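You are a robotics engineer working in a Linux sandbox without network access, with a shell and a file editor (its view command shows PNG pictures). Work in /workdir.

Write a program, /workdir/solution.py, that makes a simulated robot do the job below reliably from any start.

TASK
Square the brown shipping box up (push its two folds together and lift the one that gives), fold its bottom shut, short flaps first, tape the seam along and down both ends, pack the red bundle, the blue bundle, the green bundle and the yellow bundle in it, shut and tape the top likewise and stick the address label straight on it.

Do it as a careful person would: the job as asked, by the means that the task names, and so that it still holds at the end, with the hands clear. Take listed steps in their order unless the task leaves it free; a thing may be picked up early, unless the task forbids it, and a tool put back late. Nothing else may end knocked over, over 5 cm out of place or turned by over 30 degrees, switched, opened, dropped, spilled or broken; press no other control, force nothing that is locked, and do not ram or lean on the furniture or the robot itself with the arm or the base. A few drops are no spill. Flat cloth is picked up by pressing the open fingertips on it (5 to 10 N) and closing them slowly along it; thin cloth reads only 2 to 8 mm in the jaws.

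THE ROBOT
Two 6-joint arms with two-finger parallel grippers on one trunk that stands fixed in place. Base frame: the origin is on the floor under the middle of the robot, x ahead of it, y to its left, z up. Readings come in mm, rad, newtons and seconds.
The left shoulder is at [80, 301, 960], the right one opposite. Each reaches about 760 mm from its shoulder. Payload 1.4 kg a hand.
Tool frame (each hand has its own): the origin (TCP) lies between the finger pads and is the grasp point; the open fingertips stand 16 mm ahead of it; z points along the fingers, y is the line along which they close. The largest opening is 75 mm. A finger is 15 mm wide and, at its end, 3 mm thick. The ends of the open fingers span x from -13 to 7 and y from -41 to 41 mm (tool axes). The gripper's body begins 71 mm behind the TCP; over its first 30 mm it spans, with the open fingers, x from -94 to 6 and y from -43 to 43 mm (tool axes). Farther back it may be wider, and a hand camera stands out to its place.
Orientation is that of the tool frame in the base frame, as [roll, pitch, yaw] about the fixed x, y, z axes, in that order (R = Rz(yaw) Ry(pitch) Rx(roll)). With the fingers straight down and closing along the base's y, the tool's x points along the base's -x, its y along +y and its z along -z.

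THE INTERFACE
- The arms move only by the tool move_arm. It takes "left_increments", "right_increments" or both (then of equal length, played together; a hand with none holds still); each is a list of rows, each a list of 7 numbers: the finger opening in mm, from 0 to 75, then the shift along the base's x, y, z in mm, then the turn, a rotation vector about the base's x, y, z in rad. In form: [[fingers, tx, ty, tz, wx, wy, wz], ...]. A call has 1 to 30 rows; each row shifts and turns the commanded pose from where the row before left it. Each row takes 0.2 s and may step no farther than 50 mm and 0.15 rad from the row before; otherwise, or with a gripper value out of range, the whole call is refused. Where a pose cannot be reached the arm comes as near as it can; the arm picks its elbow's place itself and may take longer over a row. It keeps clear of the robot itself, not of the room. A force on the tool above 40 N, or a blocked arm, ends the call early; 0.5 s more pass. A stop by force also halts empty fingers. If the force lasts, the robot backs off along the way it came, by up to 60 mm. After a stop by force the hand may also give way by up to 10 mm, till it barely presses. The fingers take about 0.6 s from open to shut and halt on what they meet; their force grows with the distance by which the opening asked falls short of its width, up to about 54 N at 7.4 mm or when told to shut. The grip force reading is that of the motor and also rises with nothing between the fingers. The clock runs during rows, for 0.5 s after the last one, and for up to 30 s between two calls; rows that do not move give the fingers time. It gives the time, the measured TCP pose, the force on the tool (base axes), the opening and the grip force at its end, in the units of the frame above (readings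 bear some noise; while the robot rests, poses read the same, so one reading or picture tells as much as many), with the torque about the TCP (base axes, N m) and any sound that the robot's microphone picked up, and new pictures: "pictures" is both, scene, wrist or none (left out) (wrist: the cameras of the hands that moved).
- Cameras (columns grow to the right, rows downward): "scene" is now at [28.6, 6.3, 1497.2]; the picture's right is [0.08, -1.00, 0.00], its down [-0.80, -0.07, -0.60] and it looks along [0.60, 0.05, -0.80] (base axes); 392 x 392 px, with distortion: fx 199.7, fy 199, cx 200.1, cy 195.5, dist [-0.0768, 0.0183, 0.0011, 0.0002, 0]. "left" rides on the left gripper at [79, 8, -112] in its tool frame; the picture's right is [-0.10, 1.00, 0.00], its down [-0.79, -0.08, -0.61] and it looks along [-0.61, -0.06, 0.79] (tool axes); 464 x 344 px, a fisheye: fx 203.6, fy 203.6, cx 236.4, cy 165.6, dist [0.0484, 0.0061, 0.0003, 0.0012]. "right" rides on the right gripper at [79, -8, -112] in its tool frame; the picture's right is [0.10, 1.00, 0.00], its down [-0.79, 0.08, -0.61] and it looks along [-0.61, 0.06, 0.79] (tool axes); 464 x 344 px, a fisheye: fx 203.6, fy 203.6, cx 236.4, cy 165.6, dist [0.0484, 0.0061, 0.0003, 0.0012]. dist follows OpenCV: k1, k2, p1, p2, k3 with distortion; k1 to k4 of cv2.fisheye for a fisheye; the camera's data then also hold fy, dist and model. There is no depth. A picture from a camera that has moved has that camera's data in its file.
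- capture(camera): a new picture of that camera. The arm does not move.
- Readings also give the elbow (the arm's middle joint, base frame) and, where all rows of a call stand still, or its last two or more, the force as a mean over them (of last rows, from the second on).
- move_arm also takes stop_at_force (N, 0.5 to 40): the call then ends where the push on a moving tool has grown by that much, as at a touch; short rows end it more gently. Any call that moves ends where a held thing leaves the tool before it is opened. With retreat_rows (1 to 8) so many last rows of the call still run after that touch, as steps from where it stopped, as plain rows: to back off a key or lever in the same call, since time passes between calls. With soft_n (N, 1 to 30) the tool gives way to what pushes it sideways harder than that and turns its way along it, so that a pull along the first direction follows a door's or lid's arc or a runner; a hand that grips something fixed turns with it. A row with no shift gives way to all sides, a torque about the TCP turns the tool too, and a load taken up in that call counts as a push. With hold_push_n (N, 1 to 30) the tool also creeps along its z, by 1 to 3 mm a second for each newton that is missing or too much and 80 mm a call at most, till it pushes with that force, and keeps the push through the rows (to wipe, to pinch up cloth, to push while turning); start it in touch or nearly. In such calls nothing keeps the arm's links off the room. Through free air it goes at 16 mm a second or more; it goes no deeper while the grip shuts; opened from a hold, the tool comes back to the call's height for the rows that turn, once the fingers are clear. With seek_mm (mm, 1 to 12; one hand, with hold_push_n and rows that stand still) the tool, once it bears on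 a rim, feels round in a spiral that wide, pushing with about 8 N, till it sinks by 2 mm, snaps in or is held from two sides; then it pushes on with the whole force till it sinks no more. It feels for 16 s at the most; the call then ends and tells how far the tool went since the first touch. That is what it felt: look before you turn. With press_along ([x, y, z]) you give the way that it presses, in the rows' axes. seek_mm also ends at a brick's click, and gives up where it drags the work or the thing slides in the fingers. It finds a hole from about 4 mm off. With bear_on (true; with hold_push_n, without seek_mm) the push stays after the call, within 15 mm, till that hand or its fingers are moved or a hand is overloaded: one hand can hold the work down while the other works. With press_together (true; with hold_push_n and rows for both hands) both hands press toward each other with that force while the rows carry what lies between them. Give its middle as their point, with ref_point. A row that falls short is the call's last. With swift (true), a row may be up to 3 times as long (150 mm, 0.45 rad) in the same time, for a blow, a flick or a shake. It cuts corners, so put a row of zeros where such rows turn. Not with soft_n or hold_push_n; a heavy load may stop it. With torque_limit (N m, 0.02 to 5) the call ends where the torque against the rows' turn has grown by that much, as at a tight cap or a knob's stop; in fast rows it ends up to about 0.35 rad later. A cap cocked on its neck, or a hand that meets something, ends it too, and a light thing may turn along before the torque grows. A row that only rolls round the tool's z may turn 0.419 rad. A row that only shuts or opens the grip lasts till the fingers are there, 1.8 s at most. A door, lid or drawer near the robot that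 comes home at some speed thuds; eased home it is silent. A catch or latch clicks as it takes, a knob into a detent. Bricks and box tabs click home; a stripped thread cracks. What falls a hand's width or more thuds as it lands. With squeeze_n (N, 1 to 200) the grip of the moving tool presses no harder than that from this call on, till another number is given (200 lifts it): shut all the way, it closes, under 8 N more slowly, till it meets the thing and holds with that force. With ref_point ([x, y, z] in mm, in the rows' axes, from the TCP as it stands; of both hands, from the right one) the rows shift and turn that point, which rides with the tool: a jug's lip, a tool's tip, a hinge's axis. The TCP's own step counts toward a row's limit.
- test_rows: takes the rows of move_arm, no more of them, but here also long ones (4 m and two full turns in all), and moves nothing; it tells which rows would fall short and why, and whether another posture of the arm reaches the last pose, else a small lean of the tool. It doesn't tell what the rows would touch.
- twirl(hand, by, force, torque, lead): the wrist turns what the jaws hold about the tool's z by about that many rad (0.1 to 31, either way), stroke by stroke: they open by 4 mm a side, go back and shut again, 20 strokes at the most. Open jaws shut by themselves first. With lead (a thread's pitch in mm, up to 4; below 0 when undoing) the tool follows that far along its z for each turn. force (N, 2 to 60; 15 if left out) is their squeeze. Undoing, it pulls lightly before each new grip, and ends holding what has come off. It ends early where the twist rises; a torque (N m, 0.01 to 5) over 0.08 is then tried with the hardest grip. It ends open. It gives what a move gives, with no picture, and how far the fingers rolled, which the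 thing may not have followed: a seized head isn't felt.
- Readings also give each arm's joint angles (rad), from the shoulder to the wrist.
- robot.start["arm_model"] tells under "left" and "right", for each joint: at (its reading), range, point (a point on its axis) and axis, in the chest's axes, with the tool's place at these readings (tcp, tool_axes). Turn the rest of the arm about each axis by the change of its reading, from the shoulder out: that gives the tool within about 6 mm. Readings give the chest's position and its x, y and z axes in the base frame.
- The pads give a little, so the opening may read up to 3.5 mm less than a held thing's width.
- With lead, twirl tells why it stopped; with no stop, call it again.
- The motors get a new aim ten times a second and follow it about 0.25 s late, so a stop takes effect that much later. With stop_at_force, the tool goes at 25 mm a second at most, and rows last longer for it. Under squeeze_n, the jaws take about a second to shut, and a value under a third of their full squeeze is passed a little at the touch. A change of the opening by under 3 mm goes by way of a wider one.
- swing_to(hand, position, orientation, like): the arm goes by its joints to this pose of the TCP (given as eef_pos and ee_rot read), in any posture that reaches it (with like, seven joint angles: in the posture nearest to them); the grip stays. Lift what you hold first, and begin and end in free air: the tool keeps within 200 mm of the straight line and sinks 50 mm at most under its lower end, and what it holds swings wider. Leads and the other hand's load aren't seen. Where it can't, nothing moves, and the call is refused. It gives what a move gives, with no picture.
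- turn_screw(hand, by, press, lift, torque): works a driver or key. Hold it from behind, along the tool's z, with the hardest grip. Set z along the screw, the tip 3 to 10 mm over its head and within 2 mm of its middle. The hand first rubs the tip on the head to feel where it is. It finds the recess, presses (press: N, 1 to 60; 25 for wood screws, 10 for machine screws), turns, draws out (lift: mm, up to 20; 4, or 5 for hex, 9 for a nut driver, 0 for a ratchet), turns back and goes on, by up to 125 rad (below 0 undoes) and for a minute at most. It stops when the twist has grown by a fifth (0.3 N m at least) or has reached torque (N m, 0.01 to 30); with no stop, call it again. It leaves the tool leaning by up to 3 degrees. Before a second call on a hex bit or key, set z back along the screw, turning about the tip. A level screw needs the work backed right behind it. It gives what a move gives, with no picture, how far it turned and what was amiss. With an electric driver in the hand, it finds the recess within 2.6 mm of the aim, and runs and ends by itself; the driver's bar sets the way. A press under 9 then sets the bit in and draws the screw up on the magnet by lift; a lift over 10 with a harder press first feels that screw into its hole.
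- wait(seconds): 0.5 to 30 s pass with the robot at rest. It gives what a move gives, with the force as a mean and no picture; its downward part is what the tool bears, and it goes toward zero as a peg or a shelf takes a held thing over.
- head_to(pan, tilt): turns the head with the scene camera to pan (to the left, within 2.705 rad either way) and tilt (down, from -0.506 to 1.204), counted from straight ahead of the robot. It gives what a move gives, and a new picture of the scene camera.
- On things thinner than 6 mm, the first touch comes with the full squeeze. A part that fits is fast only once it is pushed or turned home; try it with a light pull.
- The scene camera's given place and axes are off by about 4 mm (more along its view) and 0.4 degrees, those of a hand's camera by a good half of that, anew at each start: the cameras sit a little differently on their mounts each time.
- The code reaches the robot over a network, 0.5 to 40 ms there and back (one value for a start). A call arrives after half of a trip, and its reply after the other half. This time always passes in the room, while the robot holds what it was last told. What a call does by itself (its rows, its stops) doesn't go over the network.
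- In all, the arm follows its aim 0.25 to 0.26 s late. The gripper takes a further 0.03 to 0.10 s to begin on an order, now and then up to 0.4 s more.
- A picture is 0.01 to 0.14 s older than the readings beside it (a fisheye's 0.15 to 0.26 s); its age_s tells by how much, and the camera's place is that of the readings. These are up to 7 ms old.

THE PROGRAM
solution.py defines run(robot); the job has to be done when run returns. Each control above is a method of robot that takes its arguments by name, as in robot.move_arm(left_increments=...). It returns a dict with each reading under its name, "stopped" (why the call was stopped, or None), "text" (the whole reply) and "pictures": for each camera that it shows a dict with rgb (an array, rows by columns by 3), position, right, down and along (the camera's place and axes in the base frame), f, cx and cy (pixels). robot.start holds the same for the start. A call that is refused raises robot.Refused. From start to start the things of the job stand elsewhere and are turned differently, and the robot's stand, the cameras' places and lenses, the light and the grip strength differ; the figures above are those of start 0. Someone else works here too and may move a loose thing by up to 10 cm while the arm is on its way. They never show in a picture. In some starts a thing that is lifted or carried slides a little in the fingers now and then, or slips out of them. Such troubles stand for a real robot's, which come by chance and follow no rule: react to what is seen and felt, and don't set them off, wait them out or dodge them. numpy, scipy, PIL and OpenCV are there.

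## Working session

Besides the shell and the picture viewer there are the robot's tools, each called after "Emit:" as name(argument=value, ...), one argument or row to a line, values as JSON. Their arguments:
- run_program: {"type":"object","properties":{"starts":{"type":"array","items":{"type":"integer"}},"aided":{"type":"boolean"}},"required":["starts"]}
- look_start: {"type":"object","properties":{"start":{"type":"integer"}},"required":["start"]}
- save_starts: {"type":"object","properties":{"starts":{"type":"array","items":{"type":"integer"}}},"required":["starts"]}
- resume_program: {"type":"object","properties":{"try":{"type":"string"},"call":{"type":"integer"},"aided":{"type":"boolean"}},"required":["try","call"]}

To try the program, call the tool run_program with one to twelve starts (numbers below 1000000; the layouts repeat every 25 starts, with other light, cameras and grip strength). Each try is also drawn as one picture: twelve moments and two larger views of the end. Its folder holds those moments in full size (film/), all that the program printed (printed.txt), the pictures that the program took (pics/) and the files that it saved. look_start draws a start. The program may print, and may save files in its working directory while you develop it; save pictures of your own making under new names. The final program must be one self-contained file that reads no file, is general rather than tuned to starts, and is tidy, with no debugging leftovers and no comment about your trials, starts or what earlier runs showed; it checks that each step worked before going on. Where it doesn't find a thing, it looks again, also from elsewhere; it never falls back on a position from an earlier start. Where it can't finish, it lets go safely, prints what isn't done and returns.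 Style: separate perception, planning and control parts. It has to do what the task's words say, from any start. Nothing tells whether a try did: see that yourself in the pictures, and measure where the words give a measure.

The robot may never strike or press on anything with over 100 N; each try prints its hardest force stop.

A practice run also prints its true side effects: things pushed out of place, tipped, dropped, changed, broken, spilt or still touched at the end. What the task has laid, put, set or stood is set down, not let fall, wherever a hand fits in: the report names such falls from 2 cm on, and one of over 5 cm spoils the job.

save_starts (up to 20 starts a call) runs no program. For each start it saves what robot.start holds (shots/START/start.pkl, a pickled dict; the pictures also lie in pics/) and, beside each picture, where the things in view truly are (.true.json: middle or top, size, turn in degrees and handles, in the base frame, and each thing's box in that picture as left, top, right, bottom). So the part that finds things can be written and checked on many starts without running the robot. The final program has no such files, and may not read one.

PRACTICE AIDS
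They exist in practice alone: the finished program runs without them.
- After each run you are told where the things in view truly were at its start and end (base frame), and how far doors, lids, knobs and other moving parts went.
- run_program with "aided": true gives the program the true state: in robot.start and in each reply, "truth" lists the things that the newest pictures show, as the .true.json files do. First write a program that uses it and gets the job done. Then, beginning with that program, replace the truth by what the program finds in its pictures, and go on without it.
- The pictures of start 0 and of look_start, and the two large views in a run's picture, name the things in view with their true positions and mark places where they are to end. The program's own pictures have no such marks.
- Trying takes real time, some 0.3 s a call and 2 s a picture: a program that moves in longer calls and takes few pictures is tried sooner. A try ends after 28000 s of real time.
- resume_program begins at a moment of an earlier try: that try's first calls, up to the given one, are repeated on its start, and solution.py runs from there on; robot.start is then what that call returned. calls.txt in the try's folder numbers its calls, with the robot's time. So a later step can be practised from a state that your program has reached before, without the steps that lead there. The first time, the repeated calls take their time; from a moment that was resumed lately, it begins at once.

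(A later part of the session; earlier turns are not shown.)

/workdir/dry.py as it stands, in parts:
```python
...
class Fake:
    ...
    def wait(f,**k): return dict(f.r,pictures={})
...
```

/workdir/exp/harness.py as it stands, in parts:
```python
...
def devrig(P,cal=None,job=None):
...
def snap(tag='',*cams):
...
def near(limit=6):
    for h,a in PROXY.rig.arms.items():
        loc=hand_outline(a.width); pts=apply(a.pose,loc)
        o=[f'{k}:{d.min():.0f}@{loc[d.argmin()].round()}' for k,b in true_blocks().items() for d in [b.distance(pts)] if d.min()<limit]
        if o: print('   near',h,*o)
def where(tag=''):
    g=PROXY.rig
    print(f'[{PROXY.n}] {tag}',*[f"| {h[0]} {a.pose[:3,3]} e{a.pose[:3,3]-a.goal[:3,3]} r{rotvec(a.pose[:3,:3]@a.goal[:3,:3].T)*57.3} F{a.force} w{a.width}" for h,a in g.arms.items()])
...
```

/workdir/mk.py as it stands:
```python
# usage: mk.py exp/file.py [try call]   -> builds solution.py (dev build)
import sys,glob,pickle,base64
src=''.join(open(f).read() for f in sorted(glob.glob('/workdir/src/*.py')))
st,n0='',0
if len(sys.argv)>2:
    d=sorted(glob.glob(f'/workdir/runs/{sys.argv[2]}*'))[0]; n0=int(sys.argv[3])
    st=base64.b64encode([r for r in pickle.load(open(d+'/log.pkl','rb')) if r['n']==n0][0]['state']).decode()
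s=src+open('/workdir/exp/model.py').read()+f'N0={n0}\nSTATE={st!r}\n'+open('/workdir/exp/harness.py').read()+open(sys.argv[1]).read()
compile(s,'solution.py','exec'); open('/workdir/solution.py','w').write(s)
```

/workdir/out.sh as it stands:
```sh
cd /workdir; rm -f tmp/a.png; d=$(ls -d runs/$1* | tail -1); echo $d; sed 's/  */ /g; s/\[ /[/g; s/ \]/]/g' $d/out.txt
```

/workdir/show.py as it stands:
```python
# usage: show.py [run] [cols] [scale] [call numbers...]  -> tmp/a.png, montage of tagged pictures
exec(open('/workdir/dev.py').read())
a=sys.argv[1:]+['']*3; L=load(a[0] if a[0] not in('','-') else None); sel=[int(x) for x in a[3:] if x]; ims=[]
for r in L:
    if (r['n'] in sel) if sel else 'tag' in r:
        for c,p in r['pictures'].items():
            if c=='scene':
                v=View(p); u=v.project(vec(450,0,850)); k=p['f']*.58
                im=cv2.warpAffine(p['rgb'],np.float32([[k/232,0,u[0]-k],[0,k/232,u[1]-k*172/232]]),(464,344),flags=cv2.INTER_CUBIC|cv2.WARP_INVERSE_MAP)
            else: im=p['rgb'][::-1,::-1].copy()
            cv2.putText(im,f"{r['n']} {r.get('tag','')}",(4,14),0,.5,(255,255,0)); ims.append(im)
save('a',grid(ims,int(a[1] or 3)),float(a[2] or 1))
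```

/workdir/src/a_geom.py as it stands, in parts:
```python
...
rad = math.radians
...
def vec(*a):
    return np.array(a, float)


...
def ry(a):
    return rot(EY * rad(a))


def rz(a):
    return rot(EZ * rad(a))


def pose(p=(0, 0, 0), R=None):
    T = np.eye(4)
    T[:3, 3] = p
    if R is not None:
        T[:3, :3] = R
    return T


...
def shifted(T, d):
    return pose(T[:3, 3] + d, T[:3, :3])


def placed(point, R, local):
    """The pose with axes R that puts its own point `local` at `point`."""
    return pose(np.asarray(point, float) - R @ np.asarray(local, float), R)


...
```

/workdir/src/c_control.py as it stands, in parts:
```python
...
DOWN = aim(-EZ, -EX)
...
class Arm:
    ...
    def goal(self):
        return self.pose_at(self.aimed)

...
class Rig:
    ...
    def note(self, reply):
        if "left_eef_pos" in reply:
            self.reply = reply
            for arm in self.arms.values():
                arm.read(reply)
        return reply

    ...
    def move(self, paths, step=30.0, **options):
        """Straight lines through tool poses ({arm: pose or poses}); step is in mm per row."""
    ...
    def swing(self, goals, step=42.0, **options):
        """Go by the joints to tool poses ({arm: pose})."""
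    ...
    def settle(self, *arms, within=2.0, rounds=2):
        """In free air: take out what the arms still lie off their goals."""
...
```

View /workdir/tmp/a.png

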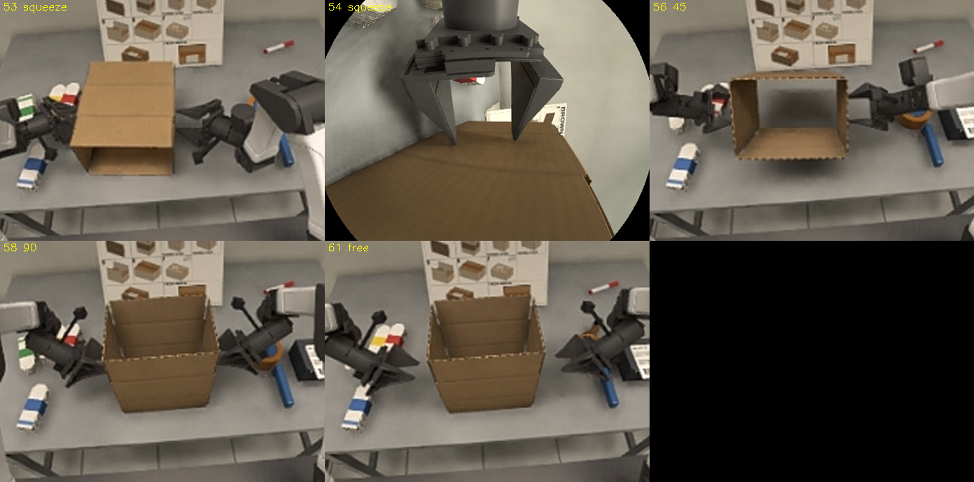

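```bash
cd /workdir
cat > exp/e14.py <<'E'
def main(P):
    g=devrig(P,6); L,R=g.left,g.right; A=(L,R)
    B=pose((436,0,923),rz(1))
    def hand(a,ang,r=55):
        s=a.side; d=vec(0,-s*math.sin(rad(ang)),math.cos(rad(ang))); n=vec(0,s*math.cos(rad(ang)),math.sin(rad(ang)))
        return B@placed(vec(0,122*s,0)+r*d+2*n,rz(-75*s)@ry(-np.interp(ang,[0,90,135],[50,40,25]))@DOWN,(np.interp(ang,[30,50],[-13,6]),0,16))
    for a in A: a.grip=0
    g.move({a:shifted(a.goal,(0,30*a.side,40)) for a in A})
    g.swing({a:shifted(hand(a,0),(0,70*a.side,0)) for a in A}); g.move({a:hand(a,-15) for a in A}); g.settle(L,R); snap('ready'); near()
    for a,tops in((L,(45,90,115,140)),(R,(140,))):
        a0=-15
        for top in tops:
            g.move({a:[hand(a,x) for x in np.linspace(a0,top,8)[1:]]},12,rest=2); where(); snap(str(top)); near()
            a0=top-80; g.move({a:[hand(a,x) for x in np.linspace(top,a0,8)[1:]]},12,rest=2); snap('free')
    g.note(P.wait(seconds=20)); snap('20s')
E
python3 mk.py exp/e14.py 018 61 && python3 dry.py 018 61
```

```text
dry ok END call 89 real 0 cpu 1
```

Emit:
resume_program(
  try="runs/018_start6",
  call=61,
  aided=true,
)

```text
start 6: the program ran to its end; ended at 146 s after 28 calls; force stops 0; side effects: ct left bottom is still touched; ct right bottom is still touched; picture: runs/019_start6/film.png
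truly, at the start (base frame, mm): red bundle middle [571.0, 227.0, 757.0], turned -179.0 degrees; brown shipping box inside top [415.0, 60.0, 828.0], turned -90.0 degrees; blue bundle middle [379.0, 372.0, 757.0], turned 169.0 degrees; green bundle middle [566.0, 431.0, 757.0], turned 16.0 degrees; yellow bundle middle [589.0, 305.0, 757.0], turned 177.0 degrees; address label middle [435.0, -470.0, 815.0], turned -90.0 degrees; brown shipping box back bottom flap middle [366.0, -110.0, 752.0], turned to 0.0 degrees (shut 90.0, open 0.0); brown shipping box front bottom flap middle [366.0, 60.0, 742.0], turned to 0.0 degrees (shut 90.0, open 0.0); brown shipping box left bottom flap middle [370.0, 95.0, 749.0], turned to 0.0 degrees (shut 90.0, open 0.0); brown shipping box back wall middle [460.0, -110.0, 752.0], turned to 178.0 degrees (shut 90.0, open 0.0); brown shipping box left wall middle [460.0, 95.0, 749.0], turned to 2.0 degrees (shut 90.0, open 0.0); brown shipping box back top flap middle [554.0, -110.0, 752.0], turned to 0.0 degrees (shut 90.0, open 0.0); brown shipping box front top flap middle [554.0, 60.0, 742.0], turned to 0.0 degrees (shut 90.0, open 0.0); brown shipping box left top flap middle [550.0, 95.0, 749.0], turned to 0.0 degrees (shut 90.0, open 0.0); blue tape gun middle [473.0, -326.0, 769.0], turned 2.0 degrees
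truly, at the end (base frame, mm): brown shipping box middle [383.0, -20.0, 876.0], turned -88.0 degrees; red bundle middle [606.0, 301.0, 757.0], turned 168.0 degrees; brown shipping box inside top [470.0, -17.0, 921.0], turned -88.0 degrees; blue bundle middle [379.0, 372.0, 757.0], turned 169.0 degrees; green bundle middle [566.0, 431.0, 757.0], turned 16.0 degrees; yellow bundle middle [603.0, 348.0, 757.0], turned 168.0 degrees; address label middle [435.0, -470.0, 815.0], turned -90.0 degrees; brown shipping box left bottom flap middle [467.0, 78.0, 957.0], turned to 39.4 degrees (shut 90.0, open 0.0); brown shipping box right bottom flap middle [472.0, -99.0, 941.0], turned to 65.9 degrees (shut 90.0, open 0.0); brown shipping box front bottom flap middle [382.0, -20.0, 970.0], turned to -1.4 degrees (shut 90.0, open 0.0); brown shipping box right wall middle [474.0, -139.0, 876.0], turned to 90.4 degrees (shut 90.0, open 0.0); brown shipping box back bottom flap middle [558.0, -13.0, 970.0], turned to -1.4 degrees (shut 90.0, open 0.0); brown shipping box back wall middle [557.0, -13.0, 876.0], turned to 89.6 degrees (shut 90.0, open 0.0); brown shipping box right top flap middle [474.0, -139.0, 787.0], turned to -0.0 degrees (shut 90.0, open 0.0); brown shipping box front top flap middle [383.0, -20.0, 783.0], turned to -0.1 degrees (shut 90.0, open 0.0); brown shipping box back top flap middle [556.0, -14.0, 783.0], turned to 1.2 degrees (shut 90.0, open 0.0)
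truly, parts that move: brown shipping box back bottom flap turns from 90 (shut) to 0 (open) degrees: 0 at the start, -5.7 to 0 on the way, -1.4 at the end; brown shipping box front bottom flap turns from 90 (shut) to 0 (open) degrees: 0 at the start, -1.5 to 1.1 on the way, -1.4 at the end; brown shipping box left bottom flap turns from 90 (shut) to 0 (open) degrees: 0 at the start, 0 to 56.6 on the way, 39.4 at the end; brown shipping box back wall turns from 90 (shut) to 0 (open) degrees: 178 at the start, 84.1 to 178 on the way, 89.6 at the end; brown shipping box left wall turns from 90 (shut) to 0 (open) degrees: 2 at the start, 2 to 94.4 on the way, 94.4 at the end; brown shipping box back top flap turns from 90 (shut) to 0 (open) degrees: 0 at the start, -0.1 to 6.8 on the way, 1.2 at the end; brown shipping box front top flap turns from 90 (shut) to 0 (open) degrees: 0 at the start, -5.3 to 1.9 on the way, -0.1 at the end; brown shipping box left top flap turns from 90 (shut) to 0 (open) degrees: 0 at the start, 0 to 0 on the way, 0 at the end
```

```bash
cd /workdir && sh out.sh && python3 show.py - 4 0.55
```

```text
runs/019_start6
[67] t=92.9 ready: kbf=0 kw=91 box[349.0, 0.0, 876.0] yaw-89.0 tilt90 fbf=1 ftf=2 lbf=0 lw=89 rbf=-0 rtf=-0 rw=89
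[68] | l [436.4 105.8 977.] e[4.8 11.3 1.6] r[1.5 -1.3 1.9] F[-4.2 4.7 -0.8] w0.0 | r [435. -161.9 971.9] e[1.6 -3.8 -4.1] r[-0.5 0.2 -1.3] F[-1.1 -1.4 -1.] w0.1
[69] t=95.5 45: kbf=0 kw=91 box[358.0, -24.0, 876.0] yaw-91.0 tilt90 fbf=1 ftf=1 lbf=7 lw=89 rbf=3 rtf=-0 rw=89
 near left left bottom flap:-2@[-24. 0. 6.]
 near right right bottom flap:-2@[-35. -11. -4.]
[71] t=98.3 free: kbf=0 kw=91 box[357.0, -23.0, 876.0] yaw-91.0 tilt90 fbf=1 ftf=1 lbf=2 lw=89 rbf=2 rtf=-0 rw=89
[72] | l [442.6 77.1 962.2] e[9.4 4.7 21.1] r[-1.3 -3.3 1.3] F[-1.4 5. 7.9] w0.0 | r [436.9 -165.3 972.6] e[3.5 -7.2 -3.4] r[-1.1 -0.3 -1.7] F[-0.1 -1.8 -0.3] w0.1
[73] t=102.1 90: kbf=-1 ktf=2 kw=86 box[366.0, -34.0, 876.0] yaw-94.0 tilt90 fbf=1 ftf=0 lbf=39 rbf=7 rtf=-0 rw=94
 near left left bottom flap:-2@[-4. -3. 16.]
 near right right bottom flap:-2@[-4. 3. 16.]
[75] t=104.9 free: kbf=-1 ktf=1 kw=88 box[360.0, -31.0, 876.0] yaw-92.0 tilt90 fbf=1 ftf=0 lbf=17 rbf=2 rtf=-0 rw=92
[76] | l [446. 68.8 959.2] e[12.2 -5.7 40.8] r[-4. -5.5 0.5] F[-5.2 5.4 10.5] w0.0 | r [437.8 -165.6 972.8] e[4.4 -7.4 -3.1] r[-1.3 -0.5 -1.7] F[0.6 -1.3 -1.3] w0.1
[77] t=108.7 115: kbf=-4 ktf=3 kw=85 box[371.0, -32.0, 876.0] yaw-96.0 tilt90 fbf=1 ftf=-2 lbf=52 rbf=4 rtf=-0 rw=95
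 near left left bottom flap:-2@[-13. 0. 16.]
 near right right bottom flap:-1@[-24. -7. 6.]
[79] t=111.7 free: kbf=-2 ktf=1 kw=86 box[367.0, -30.0, 876.0] yaw-94.0 tilt90 fbf=1 ftf=-0 lbf=26 rbf=2 rtf=-0 rw=94
[80] | l [450.4 65.7 956.] e[16.3 -20.7 56.8] r[-7.6 -6.9 -0.9] F[-6.4 3.7 14.8] w0.0 | r [439. -166.2 973.2] e[5.6 -8. -2.7] r[-1.6 -0.8 -1.8] F[1.3 -1.8 -0.8] w0.1
[81] t=115.5 140: kbf=-6 ktf=7 kw=84 box[380.0, -32.0, 876.0] yaw-97.0 tilt90 fbf=1 ftf=-5 lbf=57 rbf=4 rtf=-0 rw=96
 near left left bottom flap:-2@[-13. 3. 16.] front bottom flap:2@[-6. -45. -71.]
 near right right bottom flap:-1@[-4. 3. 16.]
[83] t=118.5 free: kbf=-2 ktf=1 kw=87 box[374.0, -30.0, 876.0] yaw-94.0 tilt90 fbf=1 ftf=-0 lbf=35 rbf=3 rtf=-0 rw=93
[84] | l [437.1 86.5 975.8] e[4.4 4.8 7.8] r[-0.2 -1.3 0.3] F[2.6 0.6 2.] w0.0 | r [451.4 -78.4 917.3] e[14.2 7.9 18.2] r[2.2 -3.6 0.] F[-3.6 -0.8 3.4] w0.1
[85] t=122.7 140: kbf=-2 ktf=2 kw=89 box[384.0, -20.0, 876.0] yaw-88.0 tilt90 fbf=-2 ftf=-1 lbf=40 rbf=114 rtf=-0 rw=91
 near left left bottom flap:0@[-13. -3. 16.]
 near right right bottom flap:3@[6. -3. 16.] front bottom flap:3@[6. 45. -101.]
[87] t=125.8 free: kbf=-2 ktf=1 kw=89 box[384.0, -20.0, 876.0] yaw-88.0 tilt90 fbf=-2 ftf=-0 lbf=40 rbf=68 rtf=-0 rw=91
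[89] t=146.3 20s: kbf=-1 ktf=1 kw=90 box[383.0, -20.0, 876.0] yaw-88.0 tilt90 fbf=-1 ftf=-0 lbf=39 rbf=66 rtf=-0 rw=90
END call 89 real 62 cpu 1
```

```bash
cd /workdir && cat > exp/e14.py <<'E'
def main(P):
    g=devrig(P,6); L,R=g.left,g.right; A=(L,R)
    B=pose((436,0,923),rz(1))
    def hand(a,ang,r=72):
        s=a.side; d=vec(0,-s*math.sin(rad(ang)),math.cos(rad(ang))); n=vec(0,s*math.cos(rad(ang)),math.sin(rad(ang)))
        return B@placed(vec(0,122*s,0)+r*d+2*n,rz(-90*s)@ry(-np.interp(ang,[0,90,135],[60,42,35]))@DOWN,(np.interp(ang,[30,50],[-13,6]),0,16))
    for a in A: a.grip=0
    g.move({a:hand(a,-15) for a in A}); g.settle(L,R); a0=-15
    for top in (10,25,40,55,70,85,100,115,130,100,80,60,40,20):
        g.move({a:[hand(a,x) for x in np.linspace(a0,top,4)[1:]] for a in A},12,rest=2); a0=top; snap(str(top))
        print('      ',*[f'e{a.pose[:3,3]-a.goal[:3,3]} F{a.force}' for a in A])
E
python3 mk.py exp/e14.py 019 67 && python3 dry.py 019 67
```

```text
dry ok END call 98 real 0 cpu 1
```

Emit:
resume_program(
  try="runs/019_start6",
  call=67,
  aided=true,
)

```text
start 6: the program ran to its end; ended at 119 s after 31 calls; force stops 0; side effects: none; picture: runs/020_start6/film.png
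truly, at the start (base frame, mm): red bundle middle [571.0, 227.0, 757.0], turned -179.0 degrees; brown shipping box inside top [415.0, 60.0, 828.0], turned -90.0 degrees; blue bundle middle [379.0, 372.0, 757.0], turned 169.0 degrees; green bundle middle [566.0, 431.0, 757.0], turned 16.0 degrees; yellow bundle middle [589.0, 305.0, 757.0], turned 177.0 degrees; address label middle [435.0, -470.0, 815.0], turned -90.0 degrees; brown shipping box back bottom flap middle [366.0, -110.0, 752.0], turned to 0.0 degrees (shut 90.0, open 0.0); brown shipping box front bottom flap middle [366.0, 60.0, 742.0], turned to 0.0 degrees (shut 90.0, open 0.0); brown shipping box left bottom flap middle [370.0, 95.0, 749.0], turned to 0.0 degrees (shut 90.0, open 0.0); brown shipping box back wall middle [460.0, -110.0, 752.0], turned to 178.0 degrees (shut 90.0, open 0.0); brown shipping box left wall middle [460.0, 95.0, 749.0], turned to 2.0 degrees (shut 90.0, open 0.0); brown shipping box back top flap middle [554.0, -110.0, 752.0], turned to 0.0 degrees (shut 90.0, open 0.0); brown shipping box front top flap middle [554.0, 60.0, 742.0], turned to 0.0 degrees (shut 90.0, open 0.0); brown shipping box left top flap middle [550.0, 95.0, 749.0], turned to 0.0 degrees (shut 90.0, open 0.0); blue tape gun middle [473.0, -326.0, 769.0], turned 2.0 degrees
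truly, at the end (base frame, mm): brown shipping box middle [355.0, 5.0, 876.0], turned -90.0 degrees; red bundle middle [606.0, 301.0, 757.0], turned 168.0 degrees; brown shipping box inside top [442.0, 6.0, 921.0], turned -90.0 degrees; blue bundle middle [379.0, 372.0, 757.0], turned 169.0 degrees; green bundle middle [566.0, 431.0, 757.0], turned 16.0 degrees; yellow bundle middle [603.0, 348.0, 757.0], turned 168.0 degrees; address label middle [435.0, -470.0, 815.0], turned -90.0 degrees; brown shipping box left bottom flap middle [440.0, 86.0, 941.0], turned to 66.3 degrees (shut 90.0, open 0.0); brown shipping box right bottom flap middle [444.0, -79.0, 941.0], turned to 65.4 degrees (shut 90.0, open 0.0); brown shipping box right wall middle [443.0, -119.0, 876.0], turned to 88.0 degrees (shut 90.0, open 0.0); brown shipping box left wall middle [441.0, 125.0, 876.0], turned to 88.0 degrees (shut 90.0, open 0.0); brown shipping box front bottom flap middle [356.0, 5.0, 970.0], turned to 1.1 degrees (shut 90.0, open 0.0); brown shipping box back bottom flap middle [529.0, 1.0, 970.0], turned to 0.0 degrees (shut 90.0, open 0.0); brown shipping box back wall middle [529.0, 1.0, 876.0], turned to 92.0 degrees (shut 90.0, open 0.0); brown shipping box right top flap middle [443.0, -119.0, 787.0], turned to -0.0 degrees (shut 90.0, open 0.0); brown shipping box left top flap middle [441.0, 124.0, 787.0], turned to 1.2 degrees (shut 90.0, open 0.0)
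truly, parts that move: brown shipping box back bottom flap turns from 90 (shut) to 0 (open) degrees: 0 at the start, 0 to 0 on the way, 0 at the end; brown shipping box front bottom flap turns from 90 (shut) to 0 (open) degrees: 0 at the start, 0 to 1.1 on the way, 1.1 at the end; brown shipping box left bottom flap turns from 90 (shut) to 0 (open) degrees: 0 at the start, 0 to 115.5 on the way, 66.3 at the end; brown shipping box back wall turns from 90 (shut) to 0 (open) degrees: 178 at the start, 90.8 to 178 on the way, 92 at the end; brown shipping box left wall turns from 90 (shut) to 0 (open) degrees: 2 at the start, 2 to 89.2 on the way, 88 at the end; brown shipping box back top flap turns from 90 (shut) to 0 (open) degrees: 0 at the start, 0 to 0 on the way, 0 at the end; brown shipping box front top flap turns from 90 (shut) to 0 (open) degrees: 0 at the start, 0 to 0 on the way, 0 at the end; brown shipping box left top flap turns from 90 (shut) to 0 (open) degrees: 0 at the start, 0 to 1.2 on the way, 1.2 at the end
```

```bash
cd /workdir && sh out.sh && python3 show.py - 5 0.5
```

```text
runs/020_start6
[72] t=97.1 10: kbf=0 kw=91 box[351.0, 0.0, 876.0] yaw-89.0 tilt90 fbf=1 lbf=5 ltf=1 lw=89 rbf=4 rtf=-0 rw=89
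 e[-1.6 3. -1.9] F[3. 2.9 1.2] e[-4.8 -1.8 -6.8] F[3.6 -2.5 1.3]
[74] t=98.7 25: kbf=0 kw=91 box[352.0, 0.0, 876.0] yaw-89.0 tilt90 fbf=1 lbf=18 ltf=1 lw=89 rbf=15 rtf=-0 rw=89
 e[-0.6 6.4 0.1] F[-0.3 4.1 2.5] e[-3.8 -7.9 -3.9] F[2. -5.2 3.]
[76] t=100.3 40: kbf=0 kw=92 box[354.0, 3.0, 876.0] yaw-89.0 tilt90 fbf=1 lbf=33 ltf=1 lw=88 rbf=30 rtf=-0 rw=88
 e[0.5 14.5 -3.7] F[-5. 5.6 -0.8] e[-1.2 -14.8 -5.9] F[-3.9 -5.3 -1.4]
[78] t=102.0 55: kbf=0 kw=92 box[355.0, 4.0, 876.0] yaw-90.0 tilt90 fbf=1 lbf=47 ltf=1 lw=88 rbf=45 rtf=-0 rw=88
 e[0.5 20.3 -4.] F[-4.7 7. -0.2] e[-1.3 -20.2 -7.9] F[-4.2 -7. 0.7]
[80] t=103.6 70: kbf=0 kw=92 box[355.0, 6.0, 876.0] yaw-90.0 tilt90 fbf=1 lbf=67 ltf=1 lw=88 rbf=64 rtf=-0 rw=88
 e[0.6 13.1 0.3] F[-4.3 5.5 1.3] e[-0.8 -16.4 -0.6] F[0.2 -6.4 4.1]
[82] t=105.2 85: kbf=0 kw=92 box[355.0, 6.0, 876.0] yaw-90.0 tilt90 fbf=1 lbf=80 ltf=1 lw=88 rbf=83 rtf=-0 rw=88
 e[1.4 7.5 5.1] F[-1. 4. 3.7] e[-0.5 -5.5 3.5] F[0.2 -3.5 4.9]
[84] t=106.8 100: kbf=0 kw=92 box[355.0, 6.0, 876.0] yaw-90.0 tilt90 fbf=1 lbf=94 ltf=1 lw=88 rbf=96 rtf=-0 rw=88
 e[1.4 2.5 8.] F[-0.1 2.5 3.9] e[0.3 5.9 7.8] F[0.1 -0.3 4.5]
[86] t=108.4 115: kbf=0 kw=92 box[355.0, 6.0, 876.0] yaw-90.0 tilt90 fbf=1 lbf=103 ltf=1 lw=88 rbf=109 rtf=-0 rw=88
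 e[3.7 -7. 12.4] F[0.2 -0. 4.1] e[-0.4 9.1 8.8] F[0.2 0.2 4.]
[88] t=110.0 130: kbf=0 kw=92 box[355.0, 6.0, 876.0] yaw-90.0 tilt90 fbf=1 lbf=116 ltf=1 lw=88 rbf=124 rtf=-0 rw=88
 e[4.1 -8.2 12.1] F[0.1 -1.1 3.9] e[0.2 10.4 7.1] F[0.8 1.1 3.1]
[90] t=112.2 100: kbf=0 kw=92 box[355.0, 6.0, 876.0] yaw-90.0 tilt90 fbf=1 lbf=100 ltf=1 lw=88 rbf=106 rtf=-0 rw=88
 e[-0.6 -3.3 1.4] F[-0.1 -0.2 -0.9] e[-3.4 5.7 -2.7] F[-0.6 0.4 -0.5]
[92] t=113.8 80: kbf=0 kw=92 box[355.0, 5.0, 876.0] yaw-90.0 tilt90 fbf=1 lbf=83 ltf=1 lw=88 rbf=86 rtf=-0 rw=88
 e[-1.9 -3.1 -0.9] F[-0.4 -1.2 -1.3] e[-2.1 2.2 -3.2] F[0.1 1.1 -0.8]
[94] t=115.4 60: kbf=0 kw=92 box[355.0, 5.0, 876.0] yaw-90.0 tilt90 fbf=1 lbf=66 ltf=1 lw=88 rbf=68 rtf=-0 rw=88
 e[-2.1 -0.4 -4.4] F[-0.3 -0.7 -2.4] e[-4.2 0.3 -8.] F[-0.7 0.5 -2.4]
[96] t=117.0 40: kbf=0 kw=92 box[355.0, 5.0, 876.0] yaw-90.0 tilt90 fbf=1 lbf=66 ltf=1 lw=88 rbf=65 rtf=-0 rw=88
 e[-2. 0.2 -5.] F[4.2 -1. 0.6] e[-2.7 0.5 -5.1] F[3.9 0.7 0.9]
[98] t=118.7 20: kbf=0 kw=92 box[355.0, 5.0, 876.0] yaw-90.0 tilt90 fbf=1 lbf=66 ltf=1 lw=88 rbf=65 rtf=-0 rw=88
 e[-2.5 0.8 -4.1] F[3.8 -0.8 0.6] e[-3.8 0.4 -6.7] F[2.7 0.2 -0.1]
END call 98 real 28 cpu 1
```

```bash
cd /workdir; ls; ls exp runs src
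```

```text
dev.py
dry.py
exp
mk.py
out.sh
pics
runs
shots
show.py
solution.py
src
start0
tmp
zoom.py
exp:
calib_dev.py
calib_fit.py
e1.py
e10.py
e10b.py
e11.py
e12.py
e13.py
e14.py
e2.py
e3.py
e4.py
e5.py
e6.py
e7.py
e8.py
e9.py
harness.py
model.py
rig0.py

runs:
002_start0
003_start0
003_start2
003_start6
004_start0
005_start0
006_start6
007_start6
008_start6
009_start6
010_start6
011_start6
012_start6
013_start2
014_start2
015_start2
016_start6
017_start6
018_start6
019_start6
020_start6

src:
a_geom.py
c_control.py
```

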